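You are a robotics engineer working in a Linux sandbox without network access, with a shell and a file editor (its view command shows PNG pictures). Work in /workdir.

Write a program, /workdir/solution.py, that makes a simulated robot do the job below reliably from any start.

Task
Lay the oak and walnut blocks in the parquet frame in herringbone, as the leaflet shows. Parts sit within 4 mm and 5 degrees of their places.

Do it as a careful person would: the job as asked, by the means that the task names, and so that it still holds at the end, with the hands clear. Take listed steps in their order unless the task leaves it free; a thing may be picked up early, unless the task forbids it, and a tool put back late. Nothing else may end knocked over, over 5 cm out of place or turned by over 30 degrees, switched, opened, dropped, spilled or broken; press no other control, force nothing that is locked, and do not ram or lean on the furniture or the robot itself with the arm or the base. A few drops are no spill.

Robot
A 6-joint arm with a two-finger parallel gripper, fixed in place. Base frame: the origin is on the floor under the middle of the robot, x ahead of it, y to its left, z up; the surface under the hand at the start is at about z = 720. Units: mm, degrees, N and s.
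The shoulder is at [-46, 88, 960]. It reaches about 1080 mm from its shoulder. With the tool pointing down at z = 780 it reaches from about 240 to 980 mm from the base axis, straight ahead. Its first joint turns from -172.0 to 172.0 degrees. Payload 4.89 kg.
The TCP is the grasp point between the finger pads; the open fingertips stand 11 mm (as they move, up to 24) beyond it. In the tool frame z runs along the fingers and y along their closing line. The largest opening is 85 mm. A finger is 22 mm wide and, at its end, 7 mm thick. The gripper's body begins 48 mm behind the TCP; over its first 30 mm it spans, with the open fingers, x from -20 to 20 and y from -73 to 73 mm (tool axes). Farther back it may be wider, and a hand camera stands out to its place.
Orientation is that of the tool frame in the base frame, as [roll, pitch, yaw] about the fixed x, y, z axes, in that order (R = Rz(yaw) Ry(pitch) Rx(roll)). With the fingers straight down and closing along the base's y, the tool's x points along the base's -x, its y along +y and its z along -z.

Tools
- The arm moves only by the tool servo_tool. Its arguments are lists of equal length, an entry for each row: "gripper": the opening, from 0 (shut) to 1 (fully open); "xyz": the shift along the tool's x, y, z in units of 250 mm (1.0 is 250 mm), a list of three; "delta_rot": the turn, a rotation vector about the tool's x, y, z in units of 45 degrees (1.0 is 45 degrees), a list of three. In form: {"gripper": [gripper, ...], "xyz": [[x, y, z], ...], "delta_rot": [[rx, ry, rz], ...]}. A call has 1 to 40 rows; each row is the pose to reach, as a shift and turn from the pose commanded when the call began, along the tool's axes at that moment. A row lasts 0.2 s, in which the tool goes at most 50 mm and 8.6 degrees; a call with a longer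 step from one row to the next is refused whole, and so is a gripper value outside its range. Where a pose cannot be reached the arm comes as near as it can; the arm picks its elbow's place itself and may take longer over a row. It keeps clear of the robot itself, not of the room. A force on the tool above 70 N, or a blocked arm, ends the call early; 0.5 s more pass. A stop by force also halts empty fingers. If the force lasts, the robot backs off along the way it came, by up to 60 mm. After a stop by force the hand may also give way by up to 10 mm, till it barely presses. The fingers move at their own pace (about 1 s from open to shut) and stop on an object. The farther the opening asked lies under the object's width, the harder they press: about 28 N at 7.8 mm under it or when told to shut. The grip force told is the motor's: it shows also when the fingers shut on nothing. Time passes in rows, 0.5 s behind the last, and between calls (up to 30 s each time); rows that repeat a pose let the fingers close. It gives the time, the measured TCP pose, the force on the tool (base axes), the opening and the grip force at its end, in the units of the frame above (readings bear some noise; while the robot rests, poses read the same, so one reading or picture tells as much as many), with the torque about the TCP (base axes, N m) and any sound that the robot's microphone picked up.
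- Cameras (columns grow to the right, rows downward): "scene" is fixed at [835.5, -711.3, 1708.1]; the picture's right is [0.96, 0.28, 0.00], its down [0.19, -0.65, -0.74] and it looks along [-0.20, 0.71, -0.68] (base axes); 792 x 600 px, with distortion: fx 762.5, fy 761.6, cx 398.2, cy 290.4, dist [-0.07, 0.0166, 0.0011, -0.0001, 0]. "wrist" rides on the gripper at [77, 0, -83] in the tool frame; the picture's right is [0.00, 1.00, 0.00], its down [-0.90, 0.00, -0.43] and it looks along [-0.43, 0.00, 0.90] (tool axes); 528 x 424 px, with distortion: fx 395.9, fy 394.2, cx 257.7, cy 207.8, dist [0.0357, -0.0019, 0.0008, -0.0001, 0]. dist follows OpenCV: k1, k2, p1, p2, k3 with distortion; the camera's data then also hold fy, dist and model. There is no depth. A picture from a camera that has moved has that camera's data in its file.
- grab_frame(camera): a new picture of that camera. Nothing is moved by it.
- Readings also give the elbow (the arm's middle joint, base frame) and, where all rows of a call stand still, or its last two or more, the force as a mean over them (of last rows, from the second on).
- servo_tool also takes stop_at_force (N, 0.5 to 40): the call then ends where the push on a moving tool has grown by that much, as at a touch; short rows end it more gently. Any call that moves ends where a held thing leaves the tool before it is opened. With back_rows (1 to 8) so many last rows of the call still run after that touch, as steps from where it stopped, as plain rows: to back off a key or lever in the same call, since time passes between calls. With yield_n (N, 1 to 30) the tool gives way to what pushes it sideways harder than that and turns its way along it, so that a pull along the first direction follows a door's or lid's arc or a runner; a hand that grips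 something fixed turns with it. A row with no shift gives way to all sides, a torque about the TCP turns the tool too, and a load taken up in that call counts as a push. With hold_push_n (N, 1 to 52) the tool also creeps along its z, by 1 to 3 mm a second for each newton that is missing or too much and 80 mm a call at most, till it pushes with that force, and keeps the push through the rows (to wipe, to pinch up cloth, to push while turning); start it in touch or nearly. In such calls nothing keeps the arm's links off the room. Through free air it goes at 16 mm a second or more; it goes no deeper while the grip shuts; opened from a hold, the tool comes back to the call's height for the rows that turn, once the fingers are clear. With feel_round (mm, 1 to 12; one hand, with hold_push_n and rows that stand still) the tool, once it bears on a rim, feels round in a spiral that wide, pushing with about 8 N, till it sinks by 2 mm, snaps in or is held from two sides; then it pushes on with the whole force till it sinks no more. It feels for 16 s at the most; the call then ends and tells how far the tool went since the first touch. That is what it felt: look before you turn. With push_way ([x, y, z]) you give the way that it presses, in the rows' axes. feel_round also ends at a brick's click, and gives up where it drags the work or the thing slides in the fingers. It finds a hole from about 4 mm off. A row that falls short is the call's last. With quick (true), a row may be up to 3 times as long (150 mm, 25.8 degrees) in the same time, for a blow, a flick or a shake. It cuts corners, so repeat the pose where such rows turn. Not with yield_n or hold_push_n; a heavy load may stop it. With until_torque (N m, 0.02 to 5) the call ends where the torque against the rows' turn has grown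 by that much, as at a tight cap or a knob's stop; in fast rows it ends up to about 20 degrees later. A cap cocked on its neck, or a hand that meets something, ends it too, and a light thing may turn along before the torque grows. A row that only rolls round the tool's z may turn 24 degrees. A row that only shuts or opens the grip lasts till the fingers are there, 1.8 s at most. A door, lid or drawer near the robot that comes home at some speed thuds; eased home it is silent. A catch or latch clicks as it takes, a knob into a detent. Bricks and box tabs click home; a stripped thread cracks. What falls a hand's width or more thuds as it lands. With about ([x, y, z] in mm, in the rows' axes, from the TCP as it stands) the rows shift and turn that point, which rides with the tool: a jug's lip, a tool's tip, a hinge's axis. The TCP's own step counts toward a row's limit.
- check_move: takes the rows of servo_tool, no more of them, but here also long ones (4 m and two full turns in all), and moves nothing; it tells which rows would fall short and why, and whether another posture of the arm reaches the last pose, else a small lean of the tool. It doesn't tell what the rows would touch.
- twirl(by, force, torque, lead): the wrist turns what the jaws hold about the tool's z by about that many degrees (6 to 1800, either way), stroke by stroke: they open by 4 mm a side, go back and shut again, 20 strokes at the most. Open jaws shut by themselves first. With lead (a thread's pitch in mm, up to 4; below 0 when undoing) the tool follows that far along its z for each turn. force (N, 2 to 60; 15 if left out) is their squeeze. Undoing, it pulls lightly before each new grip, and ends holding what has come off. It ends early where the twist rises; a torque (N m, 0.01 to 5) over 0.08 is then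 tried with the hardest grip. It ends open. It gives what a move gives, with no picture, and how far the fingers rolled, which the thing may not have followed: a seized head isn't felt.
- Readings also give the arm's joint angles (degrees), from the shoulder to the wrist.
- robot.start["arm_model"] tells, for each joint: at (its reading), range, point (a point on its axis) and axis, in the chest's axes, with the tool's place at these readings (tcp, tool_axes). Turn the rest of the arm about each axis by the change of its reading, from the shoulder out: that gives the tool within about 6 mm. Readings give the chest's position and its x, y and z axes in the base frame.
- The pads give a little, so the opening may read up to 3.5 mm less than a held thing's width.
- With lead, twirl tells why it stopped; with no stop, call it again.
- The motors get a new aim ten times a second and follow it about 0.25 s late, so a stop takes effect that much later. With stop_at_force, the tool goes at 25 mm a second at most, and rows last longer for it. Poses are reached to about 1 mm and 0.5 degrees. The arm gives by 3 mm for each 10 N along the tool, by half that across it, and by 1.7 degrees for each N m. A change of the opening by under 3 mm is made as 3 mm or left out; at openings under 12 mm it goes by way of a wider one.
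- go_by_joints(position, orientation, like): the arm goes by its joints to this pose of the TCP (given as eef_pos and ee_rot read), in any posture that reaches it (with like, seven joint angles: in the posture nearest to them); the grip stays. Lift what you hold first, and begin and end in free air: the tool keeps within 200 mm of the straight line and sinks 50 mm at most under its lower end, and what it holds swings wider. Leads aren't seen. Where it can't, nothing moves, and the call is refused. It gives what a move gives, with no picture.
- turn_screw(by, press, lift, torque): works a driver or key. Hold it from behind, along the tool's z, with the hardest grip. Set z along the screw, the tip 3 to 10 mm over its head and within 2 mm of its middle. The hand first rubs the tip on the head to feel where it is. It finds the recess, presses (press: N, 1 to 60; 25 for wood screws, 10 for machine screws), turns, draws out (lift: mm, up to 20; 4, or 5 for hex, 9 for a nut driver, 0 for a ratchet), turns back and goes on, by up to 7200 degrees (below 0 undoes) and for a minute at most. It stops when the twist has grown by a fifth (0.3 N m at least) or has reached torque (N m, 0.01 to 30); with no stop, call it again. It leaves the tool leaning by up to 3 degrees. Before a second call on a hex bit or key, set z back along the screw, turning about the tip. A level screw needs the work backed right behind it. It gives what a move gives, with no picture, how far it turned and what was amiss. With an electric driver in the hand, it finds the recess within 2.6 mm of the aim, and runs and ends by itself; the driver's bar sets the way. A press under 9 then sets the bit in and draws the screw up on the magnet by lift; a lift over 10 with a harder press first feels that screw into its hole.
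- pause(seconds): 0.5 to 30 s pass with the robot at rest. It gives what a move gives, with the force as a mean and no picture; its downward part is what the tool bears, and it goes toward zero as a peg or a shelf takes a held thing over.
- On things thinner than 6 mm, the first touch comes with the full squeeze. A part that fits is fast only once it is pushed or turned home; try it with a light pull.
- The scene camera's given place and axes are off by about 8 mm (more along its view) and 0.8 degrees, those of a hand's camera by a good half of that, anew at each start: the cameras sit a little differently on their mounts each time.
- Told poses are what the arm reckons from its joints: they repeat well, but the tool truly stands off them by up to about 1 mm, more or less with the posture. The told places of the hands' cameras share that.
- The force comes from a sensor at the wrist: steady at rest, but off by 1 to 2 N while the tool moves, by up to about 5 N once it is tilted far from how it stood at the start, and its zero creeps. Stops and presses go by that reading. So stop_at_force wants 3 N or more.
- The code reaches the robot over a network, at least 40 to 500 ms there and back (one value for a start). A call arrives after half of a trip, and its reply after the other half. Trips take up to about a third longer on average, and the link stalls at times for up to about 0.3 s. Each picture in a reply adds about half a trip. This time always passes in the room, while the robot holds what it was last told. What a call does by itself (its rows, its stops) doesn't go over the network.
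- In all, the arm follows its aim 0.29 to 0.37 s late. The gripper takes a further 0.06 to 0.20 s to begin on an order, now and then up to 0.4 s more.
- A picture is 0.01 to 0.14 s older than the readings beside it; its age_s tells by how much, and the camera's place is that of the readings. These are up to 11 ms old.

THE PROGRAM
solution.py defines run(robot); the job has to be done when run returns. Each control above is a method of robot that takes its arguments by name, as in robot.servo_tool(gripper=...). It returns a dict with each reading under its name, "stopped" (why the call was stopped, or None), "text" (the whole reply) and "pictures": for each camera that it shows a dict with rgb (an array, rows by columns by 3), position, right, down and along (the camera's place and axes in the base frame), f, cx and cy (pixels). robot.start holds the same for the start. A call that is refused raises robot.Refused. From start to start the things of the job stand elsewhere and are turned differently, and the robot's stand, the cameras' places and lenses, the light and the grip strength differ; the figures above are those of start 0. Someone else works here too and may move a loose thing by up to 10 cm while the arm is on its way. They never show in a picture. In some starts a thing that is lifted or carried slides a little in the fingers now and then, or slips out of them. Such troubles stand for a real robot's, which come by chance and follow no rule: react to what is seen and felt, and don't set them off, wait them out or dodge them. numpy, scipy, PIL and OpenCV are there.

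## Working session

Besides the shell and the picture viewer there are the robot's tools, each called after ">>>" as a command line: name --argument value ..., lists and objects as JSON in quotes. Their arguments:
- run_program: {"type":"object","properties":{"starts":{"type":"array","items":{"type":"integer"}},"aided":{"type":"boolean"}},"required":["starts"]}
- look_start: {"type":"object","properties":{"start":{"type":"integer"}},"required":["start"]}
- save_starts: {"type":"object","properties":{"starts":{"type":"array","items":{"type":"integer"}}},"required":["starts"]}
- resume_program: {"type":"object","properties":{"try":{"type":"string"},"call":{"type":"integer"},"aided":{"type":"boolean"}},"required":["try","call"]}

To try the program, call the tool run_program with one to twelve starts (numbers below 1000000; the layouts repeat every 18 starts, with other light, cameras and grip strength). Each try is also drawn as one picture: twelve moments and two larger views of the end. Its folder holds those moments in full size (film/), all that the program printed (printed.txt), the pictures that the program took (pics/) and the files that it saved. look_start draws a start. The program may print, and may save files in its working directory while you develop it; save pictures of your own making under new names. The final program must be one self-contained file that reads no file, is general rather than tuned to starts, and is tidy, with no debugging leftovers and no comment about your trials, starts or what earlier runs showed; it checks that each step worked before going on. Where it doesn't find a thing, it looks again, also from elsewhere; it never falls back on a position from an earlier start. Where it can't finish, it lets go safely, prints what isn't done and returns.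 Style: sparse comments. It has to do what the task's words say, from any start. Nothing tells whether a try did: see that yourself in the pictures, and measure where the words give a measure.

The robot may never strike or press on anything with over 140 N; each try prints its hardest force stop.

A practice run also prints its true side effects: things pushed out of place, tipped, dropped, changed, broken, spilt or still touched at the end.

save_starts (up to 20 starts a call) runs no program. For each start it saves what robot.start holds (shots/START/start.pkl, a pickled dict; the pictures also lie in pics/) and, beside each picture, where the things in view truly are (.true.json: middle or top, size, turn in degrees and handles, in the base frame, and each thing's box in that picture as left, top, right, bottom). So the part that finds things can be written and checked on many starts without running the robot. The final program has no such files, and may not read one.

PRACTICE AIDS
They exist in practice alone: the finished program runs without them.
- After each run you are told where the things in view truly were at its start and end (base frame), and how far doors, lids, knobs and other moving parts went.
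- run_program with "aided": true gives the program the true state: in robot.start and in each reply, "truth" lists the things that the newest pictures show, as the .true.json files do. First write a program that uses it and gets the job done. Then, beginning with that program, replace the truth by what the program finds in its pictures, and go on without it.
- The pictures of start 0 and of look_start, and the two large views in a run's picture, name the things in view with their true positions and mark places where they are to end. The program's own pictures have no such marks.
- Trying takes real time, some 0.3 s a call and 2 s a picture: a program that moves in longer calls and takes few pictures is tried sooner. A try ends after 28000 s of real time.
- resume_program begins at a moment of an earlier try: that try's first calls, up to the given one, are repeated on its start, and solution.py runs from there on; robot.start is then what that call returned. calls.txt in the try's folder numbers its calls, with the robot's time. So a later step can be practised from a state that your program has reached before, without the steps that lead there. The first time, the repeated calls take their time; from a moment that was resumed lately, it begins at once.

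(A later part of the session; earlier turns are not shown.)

```bash
cd /workdir && sed -n 1,330p p6_job.py
```

```text
# ---------------------------------------------------------------- the job

class Job:
    def __init__(self, robot):
        self.arm = Arm(robot)
        self.bench = Bench(self.arm)
        self.held = None    # the block in the fingers, with its pose in the tool's axes
        self.grain = 0      # the bearing of its grain from its own x
        self.plain = False  # whether it can be laid straight from this grip
        self.traces = []    # where to look for blocks that were lost from sight
        self.fallen = set()  # the kinds of which a block has fallen and may lie upside down
        self.undersides = []  # how clearly the bevel showed each time that the block in hand was turned over
        self.doubts = []    # finds that the pictures bear out only in part
        self.blanks = []    # where a block seemed to be but the fingers found none

    @property
    def frame(self):
        return self.bench.frame

    def rise(self):
        """Straight up, until the hand and what it holds are above everything."""
        arm, z = self.arm, self.bench.table + CRUISE
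        if self.held:
            hang = self.held.placed(Pose(np.zeros(3), arm.aim.R) * self.held.pose).bottom
            z = max(z, self.frame.p[2] + THICK + 14 - hang)
        if arm.aim.p[2] < z - 3:
            arm.go(arm.within_reach(at_height(arm.aim.p, z), arm.lean), step=15 if self.held else 25, rest=0)

    def travel(self, p, heading, lean=0.0, opening=None):
        """Goes there above the blocks, round the leaflet if need be, and comes down from above."""
        arm, bench = self.arm, self.bench
        opening = arm.opening if opening is None else opening
        if flat(p - arm.aim.p) > 35 or abs(wrap(heading - arm.heading)) > 10:
            self.rise()
        start, wide = (arm.aim.p, arm.heading, arm.lean), max(opening, arm.opening)
        goal = (at_height(p, max(p[2], min(start[0][2], bench.table + CRUISE))), heading, lean)

        def room(route):
            return min(bench.headroom(*pose, wide, self.held)
                       for a, b in zip([start] + route, route) for pose in arm.between(a, b, 12))

        def toward_robot(pose, distance, turned):
            return arm.within_reach(pose[0] - distance * self.frame.R[:, 1], turned[2]), turned[1], turned[2]

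        routes = [[goal]]
        for distance in (0, 70, 140, 210):
            routes += [[toward_robot(goal, distance, goal), goal], [toward_robot(start, distance, start), goal],
                       [toward_robot(start, distance, start), toward_robot(goal, distance, goal), goal]]
        enough = min(25, bench.headroom(*start, wide, self.held), bench.headroom(*goal, wide, self.held)) - 2
        route = next((r for r in routes if room(r) >= enough), None) or max(routes, key=room)
        for stop in route:
            arm.go(*stop, opening=opening, step=24 if self.held else 42)
        if goal[0][2] > p[2] + 1:
            arm.go(p, step=20)
        arm.trust_reading()

    def without_held(self, view):
        return view.without([self.held.placed(view.tool * self.held.pose).corners(2)]) if self.held else view

    def look(self):
        return self.without_held(self.arm.look())

    @property
    def clear_opening(self):
        """The opening that hides least of a picture, unless a block is held."""
        return 0 if self.held else 85

    def go_over(self, point, height, heading=None):
        """To about that height above the table, where the camera has the point near its middle."""
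        heading = self.arm.azimuth(point) if heading is None else heading
        p = self.arm.within_reach(at_height(point, self.bench.table + height) - way(heading) * (0.3 * height - 35))
        for _ in range(30):
            if self.bench.headroom(p, heading, 0, 85) > 20:
                break
            p = self.arm.within_reach(p + 0.08 * at_height(self.frame.world([0, -100, 0]) - p, 0))
        self.travel(p, heading, opening=self.clear_opening)

    def look_over(self, point, height, heading=None):
        self.go_over(point, height, heading)
        return self.look()

    def feel(self, point, heading, above=13, force=3.5):
        """How far over the point the fingertips meet something, or None."""
        p = point + tip_length(TOUCH_OPENING) * UP
        self.travel(p + above * UP, heading, 0, TOUCH_OPENING)
        if self.arm.go(p - 7 * UP, step=1.6, guard=force, rest=0):
            return self.arm.tool.p[2] - p[2]
        return None

    # ------------------------------------------------------------ getting to know the bench

    def find_frame(self):
        """The frame's rough pose, from the scene camera and then from above it."""
        arm, ahead = self.arm, np.array([550.0, 100.0, self.frame.p[2] if self.frame else TABLE + FLOOR])
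        arm.go(arm.within_reach(at_height(arm.aim.p, TABLE + 320)), opening=self.clear_opening)
        guess, score, _ = spot_frame(arm.look_from_afar(), ahead, 650)
        for place in [guess.p] + [ahead + [0, y, 0] for y in (250, 0, -250)]:
            azimuth = arm.azimuth(place)
            arm.go(arm.within_reach(at_height(place, TABLE + 320) - 70 * way(azimuth)), azimuth, 0)
            for look, around, reach in ((self.look, place, 250), (arm.look_from_afar, ahead, 650)):
                guess, score, label = spot_frame(look(), around, reach)
                print("  spot", guess.p.round(), round(guess.yaw), round(score, 2), round(label, 2))  # DEV
                if score > 0.5 and label > 0.1 and (not self.frame or abs(wrap(guess.yaw - self.frame.yaw)) < 60):
                    self.bench.frame = guess
                    return
        raise Trouble("the frame was not found")

    def measure_frame(self):
        """Feels the frame's height, then finds its exact pose and how the hand's camera truly sits."""
        heading = self.frame.yaw + 90
        height = self.feel(self.frame.p, heading, 18)
        if height is None or height > 8:
            raise Trouble("the frame's floor was not felt")
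        self.bench.frame = Pose(self.frame.p + height * UP, self.frame.R)
        for enough in (0.85, 0.7):
            views = [self.look_over(self.frame.world([x, 0, 0]), above, heading + turned)
                     for x, above, turned in ((0, 200, 90), (-85, 240, 0), (85, 240, 0), (0, 170, -90))]
            frame, mount, share = calibrate(views, self.frame, self.arm.mount)
            print("frame", frame.p.round(1), round(frame.yaw, 2), mount.p.round(1), round(share, 2))  # DEV
            if share > enough:
                self.bench.frame, self.arm.mount = frame, mount
                return
        raise Trouble("the frame's edges do not fit the pictures")

    def survey(self):
        arm, bench, views = self.arm, self.bench, []
        for x, y in ((310, -140), (300, 60), (0, -140), (-310, -140), (-300, 60)):
            self.travel(arm.within_reach(self.frame.world([x, y, 290])), self.frame.yaw + 90, opening=85)
            views.append(arm.look())
        leaflet, strength = find_leaflet(views, self.frame)
        bench.leaflet = leaflet if strength > 0.1 else bench.leaflet
        wall, strength = find_wall(views[3:], self.frame)
        bench.wall = wall if strength > 0.1 else bench.wall
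        bench.patches = []
        for view in views:
            bench.note_blocks(view)
        print("survey", len(bench.loose), self.frame.local(leaflet.p).round(), round(strength, 2), bench.missing())  # DEV

    def check_frame(self):
        """Follows the frame, which may have been moved; gives a picture of it."""
        for _ in range(4):
            view, old = self.look_over(self.frame.world([0, -10, 0]), 215, self.frame.yaw + 90), self.frame
            frame, share = self.bench.frame_in(view, old, (4, 4, 1.5))
            if share < 0.72:
                shifts = (0, -7, 7, -14, 14)
                frame, share = max((self.bench.frame_in(view, slid(old, [x, y, 0]), (5, 5, 3.5))
                                    for x in shifts for y in shifts), key=lambda fit: fit[1])
            print("  frame", self.frame.local(frame.p)[:2].round(1), round(frame.yaw - self.frame.yaw, 2), round(share, 2))  # DEV
            still = flat(frame.p - old.p) < 3 and abs(wrap(frame.yaw - old.yaw)) < 1
            if share < (0.55 if still else 0.65):
                self.find_frame()
                continue
            self.bench.frame = frame
            if still:
                return view
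        raise Trouble("the frame was lost from sight")

    # ------------------------------------------------------------ finding a block

    def look_for_missing(self, places):
        """Looks near these places for the blocks that are missing, however they may lie."""
        bench, done = self.bench, []
        for place in places:
            if not bench.missing() or any(flat(place - p) < 60 for p in done):
                continue
            done.append(place)
            views = [self.look_over(place, 210, self.arm.azimuth(place) + turned) for turned in (0, 80, -80)]
            for view in views:
                bench.note_blocks(view)
            # From one side alone, a block that stands on its edge can pass for a flat one.
            bench.loose = [b for b in bench.loose if flat(b.pose.p - place) > 100 or bench.astray(b)
                           or b.fitted(views, [2, 2, 0, 0, 0, 2], 6).support(views) > 0.9]
            for kind in bench.missing() * 2:
                if kind in bench.missing():
                    stray = bench.settled(find_stray(views, kind, place, bench.solids(), bench.table))
                    if all(np.linalg.norm(stray.pose.p - p) > 12 for p in self.blanks):
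                        (bench.loose if stray.share > 0.85 else self.doubts).append(stray)

    def search_widely(self, kind):
        bench = self.bench
        self.survey()
        for x, y in ((-400, -60), (-380, 180), (-170, 130), (170, 130), (380, 180), (400, -60), (0, -160)):
            if not bench.of_kind(kind):
                bench.note_blocks(self.look_over(self.frame.world([x, y, 0]), 260))
        patches = [p for p in bench.patches if all(flat(p - b.pose.p) > 15 for b in bench.loose)]
        for place in [self.frame.p] + sorted(patches, key=lambda p: flat(p - self.frame.p))[:10]:
            if not bench.of_kind(kind):
                self.look_for_missing([place])

    def choose(self, slot):
        """A block that has gone astray comes first, else the nearest one that suits the slot."""
        bench, kind = self.bench, (slot.wood, slot.cells)
        self.doubts = []
        if self.traces:
            self.check_frame()
            self.look_for_missing(self.traces)
            self.traces = []
        for block in bench.loose + self.doubts:
            if block.share > 0.6 and self.nearly_in(block, slot):
                return block
        if not bench.of_kind(kind):
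            self.search_widely(kind)
        if not bench.of_kind(kind):
            doubts = [b for b in self.doubts if b.kind == kind and b.share > 0.6]
            bench.loose += sorted(doubts, key=lambda b: -b.share)[:1]
        blocks = [b for b in bench.loose if bench.astray(b)] or bench.of_kind(kind)
        if not blocks:
            self.blanks = []
            raise Trouble(f"no {Block(*kind, None)} is in sight")
        return min(blocks, key=lambda b: flat(b.pose.p - self.frame.p) + (0 if bench.best_grip(b) else 1000))

    def lose(self, block, *places):
        self.bench.forget(block)
        self.traces += places or [block.pose.p]

    def see_again(self, block, view):
        """The block as a new picture shows it, or None if it is no longer there."""
        bench = self.bench
        upright = block.pose.R[2] ** 2
        seen = block.fitted([view], 3 * np.r_[1 - upright, upright], 14)
        if bench.astray(block):
            there = seen.support([view]) > 0.6
        else:
            there = seen.support([view]) > 0.8 and seen.wood_in(view) == block.wood
        print("  again", block, block.pose.local(seen.pose.p).round(1), round(seen.support([view]), 2), seen.wood_in(view))  # DEV
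        bench.note_blocks(view)
        bench.loose = [b for b in bench.loose if b is not block and not (there and flat(b.pose.p - seen.pose.p) < 12)]
        if not there:
            self.lose(block)
            return None
        bench.loose.append(seen)
        return seen

    # ------------------------------------------------------------ moving a block about

    def drag(self, p, heading, lean, step):
        """Presses lightly with the fingertips, the TCP at p, and draws what is under them along."""
        arm = self.arm
        self.travel(p + 14 * UP, heading, lean, TOUCH_OPENING)
        touched = arm.go(p - 6 * UP, step=1.6, guard=3.5, rest=0)
        print("  drag", touched, (arm.tool.p - p).round(1), step.round(), lean, arm.force)  # DEV
        if touched and abs(arm.tool.p[2] - p[2]) < 5:
            arm.go(arm.aim.p - 2.2 * UP)
            print("   pressed", (arm.tool.p - p).round(1), arm.force)  # DEV
            arm.go(arm.aim.p + step, step=4, guard=12)
            print("   drawn", (arm.tool.p - p).round(1), arm.force, arm.reading["stopped"])  # DEV
        self.rise()

    def slide(self, block):
        """Slides the block, or one that is in its way, so that it can be gripped."""
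        bench = self.bench
        block = self.see_again(block, self.look_over(block.pose.p, 170))
        if block is None or bench.best_grip(block):
            return
        plan = bench.plan_slide(block)
        if plan is None:
            self.lose(block)
            raise Trouble(f"the {block} cannot be reached")
        block, step = plan
        self.drag(*bench.touch_pose(block, step), step)
        self.lose(block, block.pose.p + step, block.pose.p)

    def topple(self, block, p, heading, direction):
        self.drag(p, heading, 0, 26 * direction - 5 * UP)
        self.lose(block)

    def pick(self, block, grip):
        arm, bench = self.arm, self.bench
        self.travel(grip.tips + 87 * UP, grip.heading, opening=grip.width + GRIP_ROOM)
        view = arm.look()
        block = self.see_again(block, view)
        grip = block and bench.best_grip(block)
        if not grip:
            return
        p = grip.tips + tip_length(grip.width) * UP
        if abs(wrap(grip.heading - arm.heading)) > 10:
            self.travel(at_height(p, arm.aim.p[2]), grip.heading, opening=grip.width + GRIP_ROOM)
        arm.go(p + 30 * UP, grip.heading, 0, grip.width + GRIP_ROOM)
        arm.trust_reading()
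        touched = arm.go(p, step=4, guard=5)
        if not touched:
            arm.fingers(0)
        width = arm.reading["grip_width"]
        print("  grip", block, block.pose.p.round(1), grip.plain, round(grip.width, 1), touched, width, (arm.tool.p - p).round(1))  # DEV
        if touched or width < THICK - 4:
            arm.fingers(grip.width + GRIP_ROOM)
            self.rise()
            self.lose(block)
            if touched:
                bench.bumps.append(grip)
            else:
                self.blanks.append(block.pose.p)
            return
        pose, self.plain = arm.tool.inverse() * block.pose, grip.plain and abs(width - CELL) < 2
        self.held = block.placed(Pose(pose.p * [1, 0, 1], np.diag([-1.0, 1, -1])) if self.plain else pose)
        self.grain = 90 * round((block.grain_in(view) - grip.heading) / 90)
        arm.carrying, self.blanks, bench.bumps = True, [], []
        bench.forget(block)

    def release(self):
        self.arm.carrying, self.held = False, None
        self.arm.fingers(min(85, self.arm.reading["grip_width"] + GRIP_ROOM))

    def tcp_for(self, middle, heading, lean):
        """The TCP that holds the block's middle at that point."""
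        return middle - tool_axes(heading, lean) @ self.held.pose.p

    def put_down(self, leans=()):
        """Sets the held block on a free spot of the table; gives that spot and the hand's heading."""
        arm, bench = self.arm, self.bench
        self.rise()
        spot, heading = bench.free_spot(self.held, arm.reading["grip_width"], leans)
        up = self.held.pose.R[:, 2] * -np.sign(self.held.pose.R[2, 2])
        lean = float(np.clip(np.degrees(np.arctan2(-up[0], -up[2])), -20, 20)) * (abs(up[2]) > 0.6)
        print("  put down", spot.round(), round(lean))  # DEV
        self.travel(at_height(self.tcp_for(spot, heading, lean), arm.aim.p[2]), heading, lean)
        arm.go(at_height(arm.aim.p, bench.table + tip_length(0) + 4), step=2.5, guard=4, rest=0)
        self.release()
        self.rise()
        self.traces.insert(0, spot)
        return spot, heading

    def quarter_turn(self, block, heading):
        """Tips the block over toward the heading, holding it all the way; gives it as it then lies, or None."""
        arm, table, middle = self.arm, self.bench.table, block.pose.p
        first, last = ROLL_LEANS
        tips = at_height(middle, max(middle[2], block.top[2] - CELL))
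        p = tips - tool_axes(heading, first)[:, 2] * (tip_length(CELL) + 2)
        arm.go(at_height(p, arm.aim.p[2]), heading, first, CELL + GRIP_ROOM + 4)
```

```bash
cd /workdir && sed -n 331,600p p6_job.py; cat dev.py
```

```text
        arm.go(at_height(p, block.top[2] + 35))
        arm.trust_reading()
        touched = arm.go(p, step=4, guard=5)
        if not touched:
            arm.fingers(0)
        print("  quarter", touched, arm.reading["grip_width"], arm.force)  # DEV
        if touched or abs(arm.reading["grip_width"] - CELL) > 2:
            arm.fingers(CELL + GRIP_ROOM + 4)
            return None
        self.held, arm.carrying = block.placed(arm.tool.inverse() * block.pose), True
        lifted = at_height(middle, table + block.half[0] + 35)
        arm.go(self.tcp_for(lifted, heading, first), step=15, rest=0)
        arm.go(self.tcp_for(lifted, heading, last), lean=last)
        drop = self.held.placed(arm.tool * self.held.pose).bottom - table
        arm.go(arm.aim.p - (drop - 10) * UP, step=12, rest=0)
        arm.go(arm.aim.p - 16 * UP, step=1.6, guard=3.5, rest=0)
        block = self.held.placed(arm.tool * self.held.pose)
        print("   set", bool(arm.reading["stopped"]), round(block.bottom - table, 1), round(block.tilt), arm.force)  # DEV
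        self.release()
        return self.bench.settled(block)

    def turn_over(self):
        """Sets the held block down and turns it onto its other face."""
        arm, table, block = self.arm, self.bench.table, self.held
        high = table + max(CRUISE, 2 * block.half[0] + 35)
        spot, heading = self.put_down(ROLL_LEANS)
        block = block.placed(level(at_height(spot, table + THICK / 2), heading))
        for _ in range(2):
            block = block and self.quarter_turn(block, heading)
            arm.go(at_height(arm.aim.p, high), step=15)
        arm.go(arm.aim.p + 20 * UP, lean=0)

    # ------------------------------------------------------------ laying it

    def see_held(self, view):
        """Measures how the block sits in the fingers, and whether it can be laid like that."""
        expected = self.held.placed(view.tool * self.held.pose)
        still = expected.fitted([view], [0.6, 0.6, 0.3, 0.2, 0.3, 0.6], 5)
        slid_to = max((expected.placed(expected.pose.nudged([x, 0, 0, 0, pitch, 0]))
                       .fitted([view], [4, 0.6, 3, 0.2, 4, 0.6], 16)
                       for x in (0, -6, 6, -14, 14) for pitch in (0, -8, 8)), key=lambda b: b.support([view]))
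        seen = slid_to if slid_to.support([view]) > still.support([view]) + 0.12 else still
        change = expected.pose.inverse() * seen.pose  # DEV
        print("  held", "SLID" * (seen is slid_to), change.p.round(1), Rotation.from_matrix(change.R).as_rotvec(degrees=True).round(1), round(still.support([view]), 2), round(slid_to.support([view]), 2))  # DEV
        self.held = seen.placed(view.tool.inverse() * seen.pose)
        depth = -self.held.pose.local([0, 0, tip_length(CELL)])[2] + THICK / 2
        self.plain = seen.support([view]) > 0.55 and self.held.tilt < 7 and 2.5 < depth < GRIP_DEPTH + 2.5

    def upside_down(self):
        """Turns the held block in the light to see whether the broad bevel of its underside is up."""
        point, views = self.arm.aim.p, []
        for turned in (0, 80, -80):
            self.go_over(point, CRUISE + 10, self.arm.azimuth(point) + turned)
            views.append(self.arm.look())
        sign = np.mean([self.held.placed(view.tool * self.held.pose).underside_in(view) for view in views])
        self.see_held(views[-1])
        print("  underside", round(sign, 2), self.undersides)  # DEV
        # In doubt it is turned over, and the two faces are compared.
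        if not self.plain or len(self.undersides) > 3 or sign < max([0.05] + self.undersides[-1:]) - 0.2:
            return False
        self.undersides.append(sign)
        return True

    def hand_for(self, slot, offset):
        """The TCP, heading and lean that hold the block level at that offset from its place."""
        place = self.bench.in_place(slot).pose
        azimuth = self.arm.azimuth(self.frame.p)
        yaw = azimuth + wrap(place.yaw - self.grain - azimuth, 180)
        tool = level(place.p + offset, yaw) * self.held.pose.inverse()
        heading = bearing(tool.R[:, 1]) - 90
        return tool.p, heading, float(np.degrees(np.arcsin(tool.R[:, 2] @ way(heading))))

    def hover(self, slot):
        """Holds the block over its place; tells whether the frame shows there as expected."""
        self.rise()
        self.travel(*self.hand_for(slot, (THICK + 16) * UP))
        view = self.arm.look()
        self.see_held(view)
        frame, share = self.bench.frame_in(self.without_held(view), self.frame, (1.5, 1.5, 0.25))
        print("  hover", self.frame.local(frame.p)[:2].round(1), round(frame.yaw - self.frame.yaw, 2), round(share, 2))  # DEV
        if share > 0.62:
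            self.bench.frame = frame
        return share > 0.62

    def snug(self, direction, distance):
        """Slides the held block until it touches, at last so slowly that the frame stays put."""
        arm, start = self.arm, self.arm.aim.p
        for reach, step in ((distance - 1.3, 0.8), (distance + 3.5, 0.15)):
            if reach > 0 and arm.go(start + direction * reach, step=step, guard=3, rest=0):
                break
        print("   snug", bool(arm.reading["stopped"]), step, round((arm.tool.p - start) @ direction - distance, 1), (self.frame.R.T @ arm.force).round(1))  # DEV

    def insert(self, slot, play):
        """Lowers the held block beside its place and slides it home; tells whether it went in."""
        arm, bench = self.arm, self.bench
        offset, across, high, low = np.zeros(3), np.zeros(3), [], []
        for home, side in ((-self.frame.R[:, 0], (1, 0)), (self.frame.R[:, 1], (0, 1))):
            behind, ahead = bench.beside(slot, *side), bench.beside(slot, -side[0], -side[1])
            if behind != "block":
                offset -= play * home
                (high if behind else low).append((home, play))
            elif ahead == "rail":
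                offset += play * home
                across -= (play + 1) * home
                low.append((home, 1.0))
        self.travel(*self.hand_for(slot, offset + 26 * UP))
        # First between the rim's height and that of the laid blocks, then below the rim.
        if arm.go(self.hand_for(slot, offset + 15 * UP)[0], step=2.5, guard=5):
            return False
        if across.any():
            arm.go(arm.aim.p + across, step=0.8, guard=3)
        for direction, distance in high:
            self.snug(direction, distance)
        tips = self.frame.p[2] + THICK + 1.0 + 11 * abs(np.sin(np.radians(arm.lean)))
        if arm.go(at_height(arm.aim.p, tips + tip_length(CELL)), step=1.5, guard=6):
            print("   down touched", arm.force)  # DEV
            if self.held.placed(arm.tool * self.held.pose).bottom > self.frame.p[2] + RIM - 2:
                return False
        for direction, distance in low:
            self.snug(direction, distance)
        print("   at", (self.frame.R.T @ (arm.tool.world(self.held.pose.p) - bench.in_place(slot).pose.p)).round(1))  # DEV
        return True

    def lay(self, slot):
        """Carries the held block to its place and lets it go there; tells whether that worked."""
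        for play in PLAYS:
            if (play > PLAYS[0] or not self.hover(slot)) and self.plain:
                self.check_frame()
                self.hover(slot)
            if self.plain and self.insert(slot, play):
                self.release()
                self.arm.go(self.arm.aim.p + 13 * UP, step=7, rest=0)
                self.seat(slot, self.bench.in_place(slot), self.arm.heading)
                return True
        return False

    def seat(self, slot, block, heading):
        """Counts the block as laid if it is felt to lie flat and is seen in its place."""
        bench = self.bench
        self.lose(block)
        height = self.feel(block.top, heading)
        if height is not None and 1.2 < height < 10:
            self.feel(block.top, heading, force=15)
            height = self.feel(block.top, heading)
        print("   top", height and round(height, 1))  # DEV
        if height is None:
            self.blanks.append(block.pose.p)
        if height is None or abs(height) > 1.5:
            return
        bench.laid.append(slot)
        view = self.check_frame()
        place = bench.in_place(slot)
        seen = place.fitted([view], [5, 5, 0, 0, 0, 3], 14)
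        print("  laid", place.pose.local(seen.pose.p)[:2].round(1), round(place.support([view]), 2), round(seen.support([view]), 2))  # DEV
        if flat(seen.pose.p - place.pose.p) > 3 and seen.support([view]) > max(0.7, place.support([view]) + 0.3):
            bench.laid.remove(slot)
            bench.loose.append(seen)
        for other in list(bench.laid):
            if bench.in_place(other).wood_in(view) != other.wood:
                print("! wrong wood", other)  # DEV
                height = self.feel(bench.in_place(other).top, self.frame.yaw + 90, 45)
                if height is None:
                    bench.laid.remove(other)
        bench.note_blocks(view)
        if slot in bench.laid:
            self.traces, self.undersides = [], []

    def nearly_in(self, block, slot):
        place = self.bench.in_place(slot)
        turned = abs(wrap(block.pose.yaw - place.pose.yaw, 90 if slot.cells == 1 else 180))
        return (block.kind == place.kind and block.tilt < 1 and abs(block.bottom - place.bottom) < 1
                and flat(block.pose.p - place.pose.p) < 12 and turned < 6)

    def slide_home(self, slot, block):
        place = self.bench.in_place(slot)
        step = place.pose.p - block.pose.p
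        if flat(step) > 1.5:
            self.drag(block.top + tip_length(TOUCH_OPENING) * UP, block.pose.yaw, 0, step * (1 + 1.5 / flat(step)))
        self.bench.forget(block)
        self.seat(slot, place, place.pose.yaw)

    # ------------------------------------------------------------ the whole

    def advance(self, slot):
        """Does the next thing that the slot needs."""
        bench, kind = self.bench, (slot.wood, slot.cells)
        if self.held:
            if self.held.kind != kind or not self.plain:
                self.put_down()
            elif kind in self.fallen and self.upside_down():
                self.turn_over()
            elif not self.lay(slot):
                self.traces.append(bench.in_place(slot).pose.p)
                self.put_down()
            return
        block = self.choose(slot)
        topple, grip = bench.plan_topple(block), bench.best_grip(block)
        if self.nearly_in(block, slot):
            self.slide_home(slot, block)
        elif topple:
            self.topple(block, *topple)
        elif grip:
            self.pick(block, grip)
        else:
            self.slide(block)

    def prepare(self):
        self.find_frame()
        self.measure_frame()
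        self.survey()

    def open_slots(self):
        return [slot for slot in SLOTS if slot not in self.bench.laid]

    def work(self):
        """Goes on until all is laid; gives what stopped it otherwise."""
        steps, troubles, ready = Counter(), Counter(), False
        while self.open_slots():
            slot = self.open_slots()[0]
            steps[slot] += 1
            if steps[slot] > 30:
                return "a block would not go in"
            print(tuple(slot), self.arm.reading["time"])  # DEV
            try:
                self.advance(slot) if ready else self.prepare()
                ready = True
            except Dropped as dropped:
                print("! dropped", self.held, dropped.places[0].round())  # DEV
                self.fallen.add(self.held.kind)
                self.held, self.traces = None, dropped.places + self.traces
            except (Trouble, self.arm.robot.Refused) as trouble:
                print("! trouble", trouble)  # DEV
                troubles[slot] += 1
                if troubles[slot] > 3:
                    return str(trouble)
        return None

    def withdraw(self):
        """Sets down whatever is held and takes the hand clear."""
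        try:
            if self.held:
                self.put_down()
        except (Trouble, self.arm.robot.Refused):
            self.release()
        if self.frame:
            self.rise()
            self.travel(self.arm.within_reach(self.frame.world([0, -120, 260])), self.frame.yaw + 90, opening=85)


def run(robot):
    job = Job(robot)
    reason = job.work()
    try:
        job.withdraw()
    except (Trouble, robot.Refused) as trouble:
        print("The hand could not be taken clear:", trouble)
    if reason:
        print(f"Not done, as {reason}. Still to lay:")
        for slot in job.open_slots():
            print(f"  {Block(slot.wood, slot.cells, None)} at column {slot.column + 1}, row {slot.row + 1}")
    else:
        print("All 16 blocks are laid.")

import pickle as _pk, builtins as _bi
_LOG = None
_run, _look = run, Arm.look
_SHOTS = []
def print(*a):
    global _LOG
    _LOG = _LOG or open("log.txt", "w")
    _bi.print(*a, file=_LOG, flush=True)
    if str(a[0]).startswith(("Not", "All", "The", "  long", "  short", "  square")): _bi.print(*a)
def _look2(self):
    v = _look(self)
    job = _JOB[0]; b = job.bench
    P = lambda q: q and (q.p, q.R)
    _SHOTS.append(dict(rgb=v.rgb.astype("u1"), f=v.f, c=v.c, dist=v.dist, pose=P(v.pose), tool=P(v.tool), opening=self.reading["grip_width"],
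                       time=self.reading["time"], frame=P(b.frame), leaflet=P(b.leaflet), laid=[tuple(x) for x in b.laid],
                       held=job.held and (job.held.wood, job.held.cells, P(job.held.pose))))
    print("      [pic %d]" % (len(_SHOTS) - 1))
    return v
Arm.look = _look2
_JOB = []; _init = Job.__init__
def _init2(self, robot):
    _init(self, robot); _JOB[:] = [self]
Job.__init__ = _init2
def run(robot):
    try:
        _run(robot)
        _check(robot)
    finally:
        for k, s in enumerate(_SHOTS):
            s["rgb"] = cv2.imencode(".png", s["rgb"])[1]
        _pk.dump(_SHOTS, open("shots.pkl", "wb"))


INJECT = 0.0
SHIFT = 0.0
_lay, _rng, _DONE = Job.lay, np.random.default_rng(), set()
def _lay2(self, slot):
    arm, bench = self.arm, self.bench
    if slot not in _DONE and _rng.random() < INJECT:
        _DONE.add(slot)
        place = bench.in_place(slot).pose
        self.rise()
        goal = self.hand_for(slot, (THICK + 16) * UP)
        path = arm.between((arm.aim.p, arm.heading, arm.lean), goal, 60)
        near = [q for q in path if np.abs(self.frame.local(q[0])[:2]).max() < 165 and bench.headroom(*q, 50, self.held) > 20] or [goal]
        q = near[_rng.integers(len(near))]
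        d = goal[0] - arm.aim.p; d /= np.linalg.norm(d)
        self.travel(q[0] - 20 * d, q[1], q[2])
        arm.carrying = False
        arm.go(q[0] + 20 * d, opening=50, step=20)
        arm.fingers(0)
        raise Dropped([q[0] + 45 * d])
    return _lay(self, slot)
Job.lay = _lay2
_stray, _STR = find_stray, []
def find_stray(views, kind, around, solids, table):
    r = _stray(views, kind, around, solids, table)
    truth = _JOB[0].arm.robot.grab_frame(camera="wrist").get("truth")
    _STR.append(dict(n=len(_SHOTS), count=len(views), kind=kind, around=around, solids=solids, table=table, truth=truth, found=r and (r.pose.p, r.pose.R), share=r.share))
    _pk.dump(_STR, open("strays.pkl", "wb"))
    if truth:
        print("  truth", [(t["centre"], t["yaw"], t["tilt"]) for t in truth if t["name"] == repr(Block(*kind, None)) and flat(np.array(t["centre"]) - around) < 130 and (t["tilt"] or all(flat(np.array(t["centre"]) - _JOB[0].bench.in_place(s).pose.p) > 4 for s in _JOB[0].bench.laid))])
    return r

_F0 = []
_measure = Job.measure_frame
def _measure2(self):
    _measure(self); _F0[:] = [self.frame]
Job.measure_frame = _measure2
def _check(robot):
    job = _JOB[0]
    d = _F0[0].inverse() * job.frame
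    _bi.print("time", job.arm.reading["time"], "creep", d.p[:2].round(1), round(d.yaw, 2))
    truth = robot.grab_frame(camera="scene").get("truth")
    if truth:
        worst = []
        for s in SLOTS:
            b = job.bench.in_place(s)
            c = [t for t in truth if t["name"] == repr(b)]
            t = min(c, key=lambda t: flat(np.array(t["centre"]) - b.pose.p))
            worst.append([flat(np.array(t["centre"]) - b.pose.p), abs(t["centre"][2] - 750), abs(wrap(t["yaw"] - b.pose.yaw, 90 if s.cells == 1 else 180)), t["tilt"]])
        _bi.print("worst xy, z, yaw, tilt", np.max(worst, 0).round(1))
_pick, _SH = Job.pick, []
def _pick2(self, block, grip):
    if SHIFT and len(self.bench.laid) in (0, 3, 7, 11, 15) and len(self.bench.laid) not in _SH:
        _SH.append(len(self.bench.laid))
        _pick(self, block, grip)
        size = _rng.choice([8, 20, 50, 100]); a = _rng.uniform(0, 360); t = _rng.uniform(-1, 1) * size / 5
        self.bench.frame = slid(self.frame, [*(size * way(a))[:2], t])
        print("! shifted", size, round(a), round(t))
    else:
        _pick(self, block, grip)
Job.pick = _pick2
NUDGE = 0.0
_seat = Job.seat
def _seat2(self, slot, block, heading):
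    _seat(self, slot, block, heading)
    b = self.bench
    free = [d for d, side in ((self.frame.R[:, 0], (1, 0)), (-self.frame.R[:, 1], (0, 1))) if b.beside(slot, *side) is None]
    if slot in b.laid and free and _rng.random() < NUDGE:
        step = sum(d * _rng.uniform(3, 13) for d in free)
        print("! nudged", (self.frame.R.T @ step).round())
        self.drag(b.in_place(slot).top + tip_length(TOUCH_OPENING) * UP, heading, 0, step)
Job.seat = _seat2
FLIP = 0.0
FLIP_FROM = 0
_INSP, _FL = [], set()
_under = Job.upside_down
def _under2(self):
    r = _under(self)
    truth = self.arm.robot.grab_frame(camera="wrist").get("truth")
    t = truth and min(truth, key=lambda t: np.linalg.norm(np.array(t["centre"]) - (self.arm.tool * self.held.pose).p))
    _INSP.append(dict(n=len(_SHOTS), count=3, kind=self.held.kind, pose=(self.held.pose.p, self.held.pose.R), tilt=t and t["tilt"], said=r))
    _pk.dump(_INSP, open("insp.pkl", "wb"))
    print("  side", r, t and t["tilt"])
    if t and self.plain and r != (t["tilt"] > 90): _bi.print("WRONG side", self.held, r, len(_SHOTS))
    slot = self.open_slots()[0]
    if not r and self.plain and slot not in _FL and len(self.bench.laid) >= FLIP_FROM:
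        _FL.add(slot)
        return _rng.random() < FLIP
    return r
Job.upside_down = _under2
_prep = Job.prepare
def _prep2(self):
    _prep(self)
    if FLIP: self.fallen |= {(s.wood, s.cells) for s in SLOTS}
Job.prepare = _prep2
```

View /workdir/start0/pics/000_scene.png

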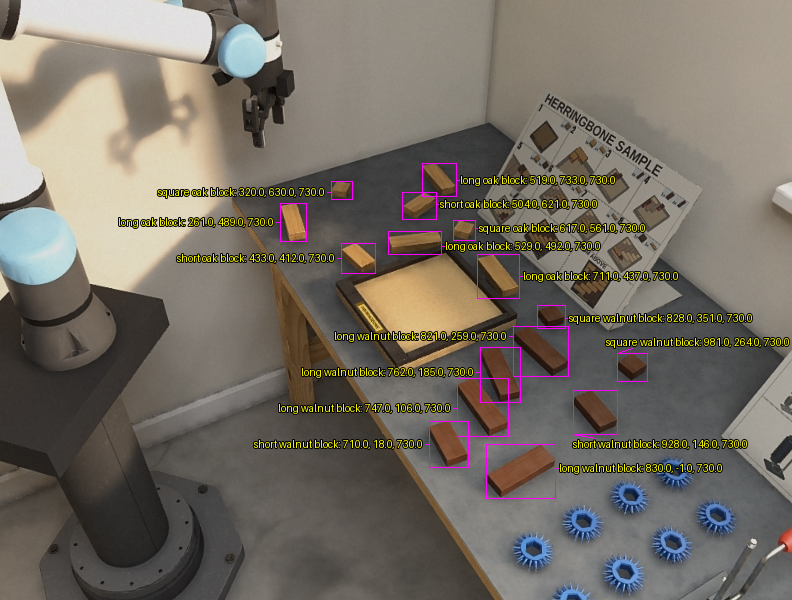

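```bash
cd /workdir && ls runs | tail -5; ls runs/021*; cat lg.sh; for d in runs/021*/*145*; do ls $d; grep -E "snug|frame |^\(|laid|at " $d/log.txt | cut -c1-110 | head -120; done
```

```text
021_start146
021_start147
021_start148
021_start149
021_start151
runs/021_start114:
calls.txt
film
film.png
insp.pkl
log.txt
pics
printed.txt
shots.pkl
solution.py
strays.pkl

runs/021_start144:
calls.txt
film
film.png
log.txt
pics
printed.txt
shots.pkl
solution.py

runs/021_start145:
calls.txt
film
film.png
log.txt
pics
printed.txt
shots.pkl
solution.py

runs/021_start146:
calls.txt
film
film.png
insp.pkl
log.txt
pics
printed.txt
shots.pkl
solution.py
strays.pkl

runs/021_start147:
calls.txt
film
film.png
insp.pkl
log.txt
pics
printed.txt
shots.pkl
solution.py
strays.pkl

runs/021_start148:
calls.txt
film
film.png
log.txt
pics
printed.txt
shots.pkl
solution.py

runs/021_start149:
calls.txt
film
film.png
insp.pkl
log.txt
pics
printed.txt
shots.pkl
solution.py
strays.pkl

runs/021_start151:
calls.txt
film
film.png
insp.pkl
log.txt
pics
printed.txt
shots.pkl
solution.py
# compact log: lg.sh run [from-pattern] [lines]
awk '/^\(/{printf "\n%s", $0; next}{gsub(/ +/," "); sub(/ \[pic /,"#"); sub(/^#[0-9]+\]/,substr($0,1,length($0)-1)); printf " |%s", $0}' runs/$1/log.txt | sed 's/ block//g; s/walnut/W/g; s/True/T/g; s/False/F/g' | grep -A${3:-999} -m1 -- "${2:-.}" | cut -c1-${4:-420}ls: cannot access 'runs/021*/*145*': No such file or directory
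grep: runs/021*/*145*/log.txt: No such file or directory
```

```bash
cd /workdir && bash lg.sh 021_start145 . 80 520; cat runs/021_start145/printed.txt | cut -c1-300 | head -60
```

```text
('oak', 0, 0, 2) 0.0 |#0 | spot [631. 430. 740.] -45 1.05 0.51 |#1 |#2 |#3 |#4 |frame [635.2 423.4 740. ] -45.08 [ 76.3 -2.6 -74.3] 0.98 |#5 |#6 |#7 |#8 |#9 |survey 16 [-74. 243. -20.] 0.23 []
('oak', 0, 0, 2) 41.9 |#10 | again short oak [-0.5 -0.2 0. ] 0.98 oak | grip short oak [317.9 550.7 730. ] T 35.0 F 34.9 [ 0. -0.3 0.4]
('oak', 0, 0, 2) 51.8 |#11 | held [0.1 0.1 0.1] [-0. -0.1 -0.2] 0.92 0.93 | hover [-0.4 0.1] 0.03 0.97 | snug T 0.15 -0.2 [ 1.3 0.1 -0.4] | snug T 0.15 -0.3 [ 0.8 -0.2 -0.4] | at [ 0.1 -0.2 7.2] | top 0.1 |#12 | frame [ 0.2 -0.1] 0.0 0.84 | laid [ 0.8 -1.2] 0.99 0.99
('oak', 0, 1, 1) 85.6 |#13 | again square oak [-0.2 0.6 0. ] 0.98 oak | grip square oak [398.7 635.2 730. ] T 35.0 F 34.9 [-0.2 0.2 0.1]
('oak', 0, 1, 1) 94.6 |#14 | held [ 0.1 -0. 0.2] [ 0. -0.3 -0.3] 0.97 0.97 | hover [-0.5 0.6] 0.02 1.0 | snug T 0.15 -0.7 [ 0.8 -0.4 -0.1] | snug T 0.15 -1.0 [ 0.6 -1.3 -0.8] | at [ 0.4 -0.6 8.7] | top 0.1 |#15 | frame [ 0.5 -0.2] 0.04 0.84 | laid [ 1.3 -1.5] 0.85 0.99
('W', 1, 1, 3) 126.3 |#16 | again long W [-0.4 1. 0. ] 0.98 W | grip long W [701.4 258.1 730. ] T 35.0 F 34.9 [0.3 0.4 0.7]
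('W', 1, 1, 3) 134.5 |#17 | held [ 0.2 0. -0.3] [-0. -0.7 -0. ] 0.98 0.96 | hover [-0.2 -0.9] 0.03 0.88 | snug T 0.15 0.6 [ 1.4 -0. -0.8] | snug T 0.15 0.7 [ 0.5 -0.9 -0.9] | at [-0.7 0.8 6.7] | top 0.3 |#18 | frame [0. 0.9] -0.11 0.84 | laid [-0.3 -2. ] 0.79 0.88
('W', 2, 0, 3) 168.6 |#19 | again long W [0.3 0.4 0. ] 0.98 W | grip long W [849.9 358.3 730. ] T 35.0 F 34.9 [-0.6 0.4 0.3]
('W', 2, 0, 3) 178.1 |#20 | held [-0.2 0.1 -0.2] [-0. -0.3 -0.1] 0.97 0.95 | hover [ 0.1 -0.4] 0.18 1.0 | snug T 0.15 0.6 [ 1.3 -0.1 -0.7] | snug T 0.15 0.9 [ 0.3 -0.6 -0.8] | at [-0.6 0.6 7.2] | top 0.3 |#21 | frame [0.1 0.8] -0.05 0.84 | laid [-0.3 -0.9] 0.98 0.98
('W', 0, 2, 3) 212.0 |#22 | again long W [0.6 0.1 0. ] 0.98 W | grip long W [805.5 216.1 730. ] T 35.0 F 34.9 [ 0.6 0.4 -0.1]
('W', 0, 2, 3) 221.1 |#23 | held [0. 0.1 0. ] [ 0. -0.1 -0. ] 0.87 0.87 | hover [-0.6 0. ] -0.03 0.9 | snug T 0.15 0.0 [ 0.8 -0.6 -0.4] | snug T 0.15 0.6 [-0.4 -1.1 -0.7] | at [0.3 0.5 7.6] | top -0.1 |#24 | frame [ 0.3 -0.1] -0.06 0.83 | laid [ 0.1 -0.8] 0.76 0.77
('W', 3, 0, 2) 254.7 |#25 | again short W [ 0.5 -0.5 0. ] 0.98 W | grip short W [929.1 272.7 730. ] T 35.0 F 34.9 [0. 0. 0.4]
('W', 3, 0, 2) 264.8 |#26 | held [ 0.2 0.1 -0. ] [ 0. -0.1 -0.1] 0.83 0.87 | hover [-0.6 0.2] -0.13 0.88 | snug T 0.15 0.8 [ 0. -0.7 -0.2] | snug T 0.15 -0.3 [ 0. -1.1 -0.6] | at [-1. -0.1 7.4] | top 0.0 |#27 | frame [-0.2 -0.2] 0.27 0.79 | laid [-0.4 -0.1] 0.98 0.98
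('W', 4, 0, 1) 298.4 |#28 | again square W [ 0.6 -0.2 0. ] 0.98 W | grip square W [597. 226.8 730. ] T 35.0 F 34.9 [0.3 0.1 0.6]
('W', 4, 0, 1) 306.5 |#29 | held SLID [ 0.6 -0.1 -1. ] [-0. -4.4 0.1] 0.77 0.95 | hover [-0.2 -0.2] -0.14 0.95 | snug T 0.15 0.9 [ 1.3 -0.3 0. ] | snug T 0.15 1.7 [ 0. -0.6 -0.5] | at [-1.2 1.8 7.2] | top 0.2 |#30 | frame [-0.1 1.3] 0.42 0.82 | laid [-5.1 -2.4] 0.49 0.99
('W', 4, 0, 1) 343.4 |#31 | frame [ 0.1 -0.2] 0.02 0.77 | drag T [0.1 0.2 0.2] [ 2. 7. -0.] 0 [-0.5 0. 0.6] | pressed [0.1 0.2 0.2] [-1.5 -0.4 3.7] | drawn [2.9 5.8 0.2] [-2.3 -2.8 5.5] None | top 0.1 |#32 | frame [0. 0.2] 0.0 0.77 | laid [-2.2 -1.6] 0.85 0.99
('oak', 5, 0, 1) 362.5 |#33 | again square oak [ 0.3 -0.4 0. ] 0.98 oak | grip square oak [402.6 718.7 730. ] T 35.0 F 34.9 [ 0.8 0.8 -0.7]
('oak', 5, 0, 1) 371.7 |#34 | held [-0. 0. 0.1] [-0. -0.2 0.1] 0.97 0.97 | hover [-0.4 0. ] -0.04 0.87 | snug T 0.15 0.8 [ 1.3 -0.4 -0.3] | snug T 0.15 -0.0 [ 1. -0.1 -0.4] | at [-1.4 0.2 9.6] | top 0.0 |#35 | frame [0.4 0.5] 0.2 0.77 | laid [ 0.1 -2.9] 0.75 0.93
('oak', 4, 1, 2) 409.3 |#36 | again short oak [0.2 0.6 0. ] 0.98 oak | grip short oak [258.3 692.8 730. ] T 35.0 F 34.9 [-0.2 -0.3 -0.7]
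('oak', 4, 1, 2) 418.4 |#37 | held [ 0.2 0. -0. ] [ 0. -0. -0.1] 0.98 0.98 | hover [-0.6 0. ] 0.02 0.93 | snug T 0.15 0.6 [ 1.4 -0.2 -0.3] | snug T 0.15 -0.5 [ 1. -1. -0.5] | at [-0.5 -0. 8.9] | top 0.4 |#38 | frame [ 0.5 -0.3] -0.02 0.77 | laid [-0.6 -0.6] 0.99 0.99
('oak', 3, 2, 3) 454.5 |#39 | again long oak [-0.6 0.1 0. ] 0.98 oak | grip long oak [433. 525.9 730. ] T 35.0 F 34.9 [ 0.8 -0.1 0.4]
('oak', 3, 2, 3) 462.6 |#40 | held [ 0.5 0.1 -0.1] [-0. 0.1 -0.4] 0.78 0.8 | hover [-0.5 0.7] -0.05 0.94 | snug T 0.15 -0.1 [ 1.3 -0.4 -0.2] | snug T 0.15 -0.3 [ 0.4 -1.4 -0.4] | at [-0.2 -0.1 7.7] | top 0.0 |#41 | frame [ 0.8 -0.4] 0.06 0.8 | laid [ 0.4 -1.8] 0.93 0.98
('oak', 2, 3, 3) 497.6 |#42 | again long oak [ 0.7 -0.1 0. ] 0.98 oak | grip long oak [620.7 680.1 730. ] T 35.0 F 34.9 [0.4 0.2 0.7]
('oak', 2, 3, 3) 506.3 |#43 | held [0.3 0.2 0.3] [ 0. -0.1 -0.2] 0.78 0.8 | hover [0.5 0.1] -0.21 1.0 | snug T 0.15 0.8 [ 1.3 -0.1 0. ] | snug T 0.15 -0.3 [ 0.8 -1.1 -0.5] | at [-0.9 -0.2 7.5] | top 0.1 |#44 | frame [-0.3 0. ] 0.17 0.8 | laid [-0.3 -0.7] 0.98 0.98
('oak', 1, 4, 3) 542.0 |#45 | again long oak [0.6 0.7 0. ] 0.98 oak | grip long oak [485.9 669.9 730. ] T 35.0 F 34.9 [-0.9 0.6 0.2]
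('oak', 1, 4, 3) 552.4 |#46 | held [0.4 0.2 0.3] [ 0. -0.1 -0.1] 0.78 0.88 | hover [ 0.4 -0.4] -0.25 1.0 | snug T 0.15 0.4 [ 1.5 -0.4 -0.3] | snug T 0.15 0.9 [ 0.3 -0.7 -0.3] | at [-0.5 0.5 7.9] | top 0.1 |#47 | frame [-0.6 0.5] 0.34 0.81 | laid [ 0.1 -0.2] 0.98 0.98
('oak', 0, 5, 3) 587.7 |#48 | again long oak [-0.7 0.7 0. ] 0.99 oak | drag T [1. 0.1 0. ] [-23. -14. 0.] 12 [ 0.3 -0.3 0.3] | pressed [1. 0. 0.] [ 0. -0.8 2.9] | drawn [-22.5 -14.6 0. ] [1.7 0.9 3. ] None
('oak', 0, 5, 3) 602.1 |#49 | frame [-0.1 -0.3] -0.09 0.79 |#50 |#51 |#52 |#53 | again long oak [-0.4 -0.3 0. ] 0.98 oak | grip long oak [480.5 830.5 730. ] T 35.0 F 34.9 [-0. 0.2 -0.5]
('oak', 0, 5, 3) 626.7 |#54 | held [-0.2 0.2 0.1] [ 0. -0.1 0.2] 0.98 0.98 | hover [-0.5 -0.3] -0.03 1.0 | snug T 0.15 1.1 [ 0.1 -1.2 -0.6] | snug T 0.15 -0.2 [ 1.4 -0.3 -0.3] | at [0.7 1. 8.8] | top 0.1 |#55 | frame [0.5 0.3] 0.13 0.76 | laid [ 0.4 -0. ] 0.98 0.98
('W', 3, 5, 1) 662.2 |#56 | again square W [0.4 0.5 0. ] 0.99 W | drag T [0.2 0.3 0.2] [-44. -26. 0.] 18 [1.2 0.3 0.6] | pressed [0.2 0.3 0.1] [0.1 0.2 3.3] | drawn [-42.8 -25.2 -0. ] [2.6 1.3 4.3] None
('W', 3, 5, 1) 676.9 |#57 | frame [-0.1 -0. ] -0.09 0.75 |#58 |#59 |#60 |#61 | again square W [-0.3 -0.1 0. ] 0.99 W | drag T [-0.3 0.1 0.1] [-13. 7. 0.] 12 [ 0.4 -0.1 0.7] | pressed [-0.3 0.2 0. ] [-0.3 -0.4 3.5] |! miss F 3.1 5 | drawn [-11.7 6.1 0.1] [ 1.9 -0.8 3.2] None
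('W', 3, 5, 1) 704.0 |#62 | frame [ 0.2 -0.2] -0.01 0.76 |#63 |#64 |#65 |#66 | again square W [-0.1 -0.1 0. ] 0.98 W | grip square W [868.3 424.8 730. ] T 35.0 F 34.9 [-0.1 0.1 0. ]
('W', 3, 5, 1) 725.8 |#67 | held [ 0.5 -0. 0.4] [ 0. -0.3 -0.1] 0.97 0.97 | hover [ 0.4 -0. ] -0.16 0.92 | snug T 0.15 0.9 [ 0.7 -1.4 0. ] | snug T 0.15 -0.2 [ 1.6 -0.2 0.1] | at [0.1 0.8 8.5] | top 0.1 |#68 | frame [-0.2 0.4] 0.18 0.75 | laid [-2. -1.8] 0.82 0.98
('W', 4, 4, 2) 761.3 |#69 | again short W [0.6 0. 0. ] 0.98 W | grip short W [887.3 148.4 730. ] T 35.0 F 34.9 [-0.3 0.4 -0.3]
('W', 4, 4, 2) 770.6 |#70 | held [-0.4 0.1 -0.1] [-0. -0.6 -0.1] 0.98 0.98 | hover [-0.3 -0.2] -0.12 0.91 | snug T 0.15 0.7 [ 0.3 -0.9 -0.2] | snug T 0.15 0.1 [ 1.5 -1. 0. ] | at [-0.3 0.6 8.4] | top 0.1 |#71 | frame [-0.1 0.2] 0.14 0.73 | laid [0.2 0.5] 0.98 0.98
('W', 5, 3, 3) 803.3 |#72 | again long W [ 0.3 -0.3 0. ] 0.98 W | grip long W [836.1 65.8 730. ] T 35.0 F 34.9 [-1. 0.1 0.3]
('W', 5, 3, 3) 812.3 |#73 | held [-0.1 0. 0. ] [-0. -0.2 -0.2] 0.95 0.96 | hover [ 0. -0.2] -0.12 0.97 | snug T 0.15 0.9 [ 2. -0.2 -0.3] | snug T 0.15 1.9 [ 0.8 -0.6 0. ] | at [-0.9 1.5 8.6] | top 0.3 |#74 | frame [0.1 0.4] 0.02 0.84 | laid [-0.5 0.5] 0.79 0.79 |All 16s are laid.
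All 16 blocks are laid.
time 851.5 creep [-1.4  2.5] 0.56
worst xy, z, yaw, tilt [1.9 0.  0.5 0. ]
```

```bash
cd /workdir && for d in runs/021_* runs/020_*; do echo "$d: $(grep -E '^time' $d/printed.txt) $(grep worst $d/printed.txt)"; grep snug $d/log.txt | awk '{printf "%s%s ", ($2=="True"?"":"F"), $4}'; echo; done; grep -c . runs/021_start145/calls.txt; sed -n 60,90p runs/021_start145/calls.txt | cut -c1-220
```

```text
runs/021_start114: time 1159.8 creep [-0.9  0.9] -0.15 worst xy, z, yaw, tilt [2.7 0.  0.2 0. ]
-0.5 -0.4 -0.2 0.4 0.4 1.2 -0.1 0.9 -0.1 0.3 0.4 -0.0 1.2 -0.5 1.5 -0.2 1.0 0.3 0.8 0.0 1.2 0.2 1.2 1.1 1.0 0.2 1.1 0.9 1.4 1.2 0.9 0.8 
runs/021_start144: time 910.0 creep [-0.6  0.1] -0.06 worst xy, z, yaw, tilt [1.8 0.  0.  0. ]
0.1 -0.1 0.1 0.9 0.5 0.2 0.6 0.5 0.1 0.2 0.3 0.4 0.7 -0.7 1.2 -0.1 0.8 -1.7 0.6 -0.0 1.2 1.0 0.9 0.7 1.2 -1.8 0.7 1.1 1.0 1.9 0.9 1.3 
runs/021_start145: time 851.5 creep [-1.4  2.5] 0.56 worst xy, z, yaw, tilt [1.9 0.  0.5 0. ]
-0.2 -0.3 -0.7 -1.0 0.6 0.7 0.6 0.9 0.0 0.6 0.8 -0.3 0.9 1.7 0.8 -0.0 0.6 -0.5 -0.1 -0.3 0.8 -0.3 0.4 0.9 1.1 -0.2 0.9 -0.2 0.7 0.1 0.9 1.9 
runs/021_start146: time 1080.7 creep [-1.2 -0. ] 0.12 worst xy, z, yaw, tilt [1.3 0.  0.2 0. ]
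-0.3 -0.3 0.2 0.7 0.6 0.6 0.2 0.2 0.2 1.4 -0.1 -0.3 1.1 0.3 0.4 -0.4 0.7 -0.4 F3.4 -0.1 0.9 0.4 1.0 0.1 0.9 0.6 0.7 0.4 0.6 0.8 
runs/021_start147: time 1309.4 creep [-0.5  0.2] 0.1 worst xy, z, yaw, tilt [2.4 0.  0.1 0. ]
0.3 0.0 -0.1 0.2 0.2 0.7 0.3 1.2 -0.6 0.0 0.2 0.7 1.3 0.2 F2.7 -0.3 0.9 0.9 1.2 -0.4 1.1 0.0 0.9 1.4 1.5 0.3 0.9 0.6 1.2 0.7 0.6 0.7 
runs/021_start148: time 755.9 creep [-0.4  0.5] 0.08 worst xy, z, yaw, tilt [1.3 0.  0.1 0. ]
0.3 0.4 -0.6 -0.0 1.1 -0.2 0.4 -0.2 -0.3 0.8 0.5 0.2 1.3 0.3 1.5 -0.1 1.0 0.4 0.2 0.2 1.1 -0.2 0.8 1.0 1.2 -0.9 1.4 -0.5 0.5 -1.6 0.7 1.7 
runs/021_start149: time 1020.2 creep [-0.   0.4] -0.08 worst xy, z, yaw, tilt [1.2 0.  0.  0. ]
-0.3 0.0 -0.1 0.3 0.5 0.2 0.5 -0.1 0.2 0.2 0.9 0.0 0.1 0.2 0.8 -0.3 0.6 0.4 0.3 0.0 1.3 0.6 0.7 -0.6 1.3 0.9 1.2 0.4 0.5 0.7 0.9 0.4 
runs/021_start151: time 877.5 creep [-0.2  0.7] -0.04 worst xy, z, yaw, tilt [1.7 0.  0.2 0. ]
0.2 -0.1 -0.1 0.7 -0.1 -0.2 -0.1 0.5 -0.1 0.2 0.3 -0.3 0.8 -0.0 2.7 -0.2 0.2 0.2 -1.6 -0.0 0.5 -0.2 0.9 0.5 0.8 0.2 0.8 0.0 1.6 -2.6 1.0 1.1 
runs/020_start104: time 2566.3 creep [-0.2  0.3] 0.18 worst xy, z, yaw, tilt [1.5 0.  0.4 0. ]
-0.2 -0.1 0.1 0.5 0.6 -0.6 0.2 0.7 0.5 0.5 0.5 -0.3 -1.4 -0.1 2.6 -0.4 1.0 -0.1 0.1 0.4 1.1 0.2 0.7 0.4 0.7 -0.0 1.1 1.2 0.7 0.4 0.6 1.4 
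runs/020_start114: time 748.0 creep [0.  0.2] 0.04 worst xy, z, yaw, tilt [398.3  20.   86.    0. ]

runs/020_start131: time 2896.6 creep [0.1 0.3] -0.02 worst xy, z, yaw, tilt [2.4 0.  0.3 0. ]
0.0 0.0 -0.2 0.2 0.5 -0.5 0.4 0.6 -0.6 -0.8 0.4 0.2 -0.2 -0.3 1.8 -0.7 0.5 0.2 0.1 -0.8 1.0 -0.0 0.9 0.8 1.2 0.4 1.0 -0.3 0.8 -0.3 0.6 1.2 
461
60 103.8 s servo_tool
61 105.8 s servo_tool
62 107.5 s servo_tool
63 110.2 s servo_tool
64 112.0 s servo_tool
65 115.4 s servo_tool
66 116.9 s servo_tool
67 118.0 s servo_tool
68 119.1 s servo_tool
69 121.9 s servo_tool
70 123.0 s servo_tool
71 126.3 s servo_tool
72 126.4 s grab_frame
73 128.5 s servo_tool
74 128.6 s grab_frame
75 129.9 s servo_tool
76 132.4 s servo_tool
77 134.5 s servo_tool
78 136.0 s servo_tool
79 138.9 s servo_tool
80 139.0 s grab_frame
81 140.3 s servo_tool
82 141.4 s servo_tool
83 143.3 s servo_tool
84 145.4 s servo_tool
85 147.2 s servo_tool
86 152.6 s servo_tool
87 154.3 s servo_tool
88 159.2 s servo_tool
89 160.7 s servo_tool
90 161.8 s servo_tool
```

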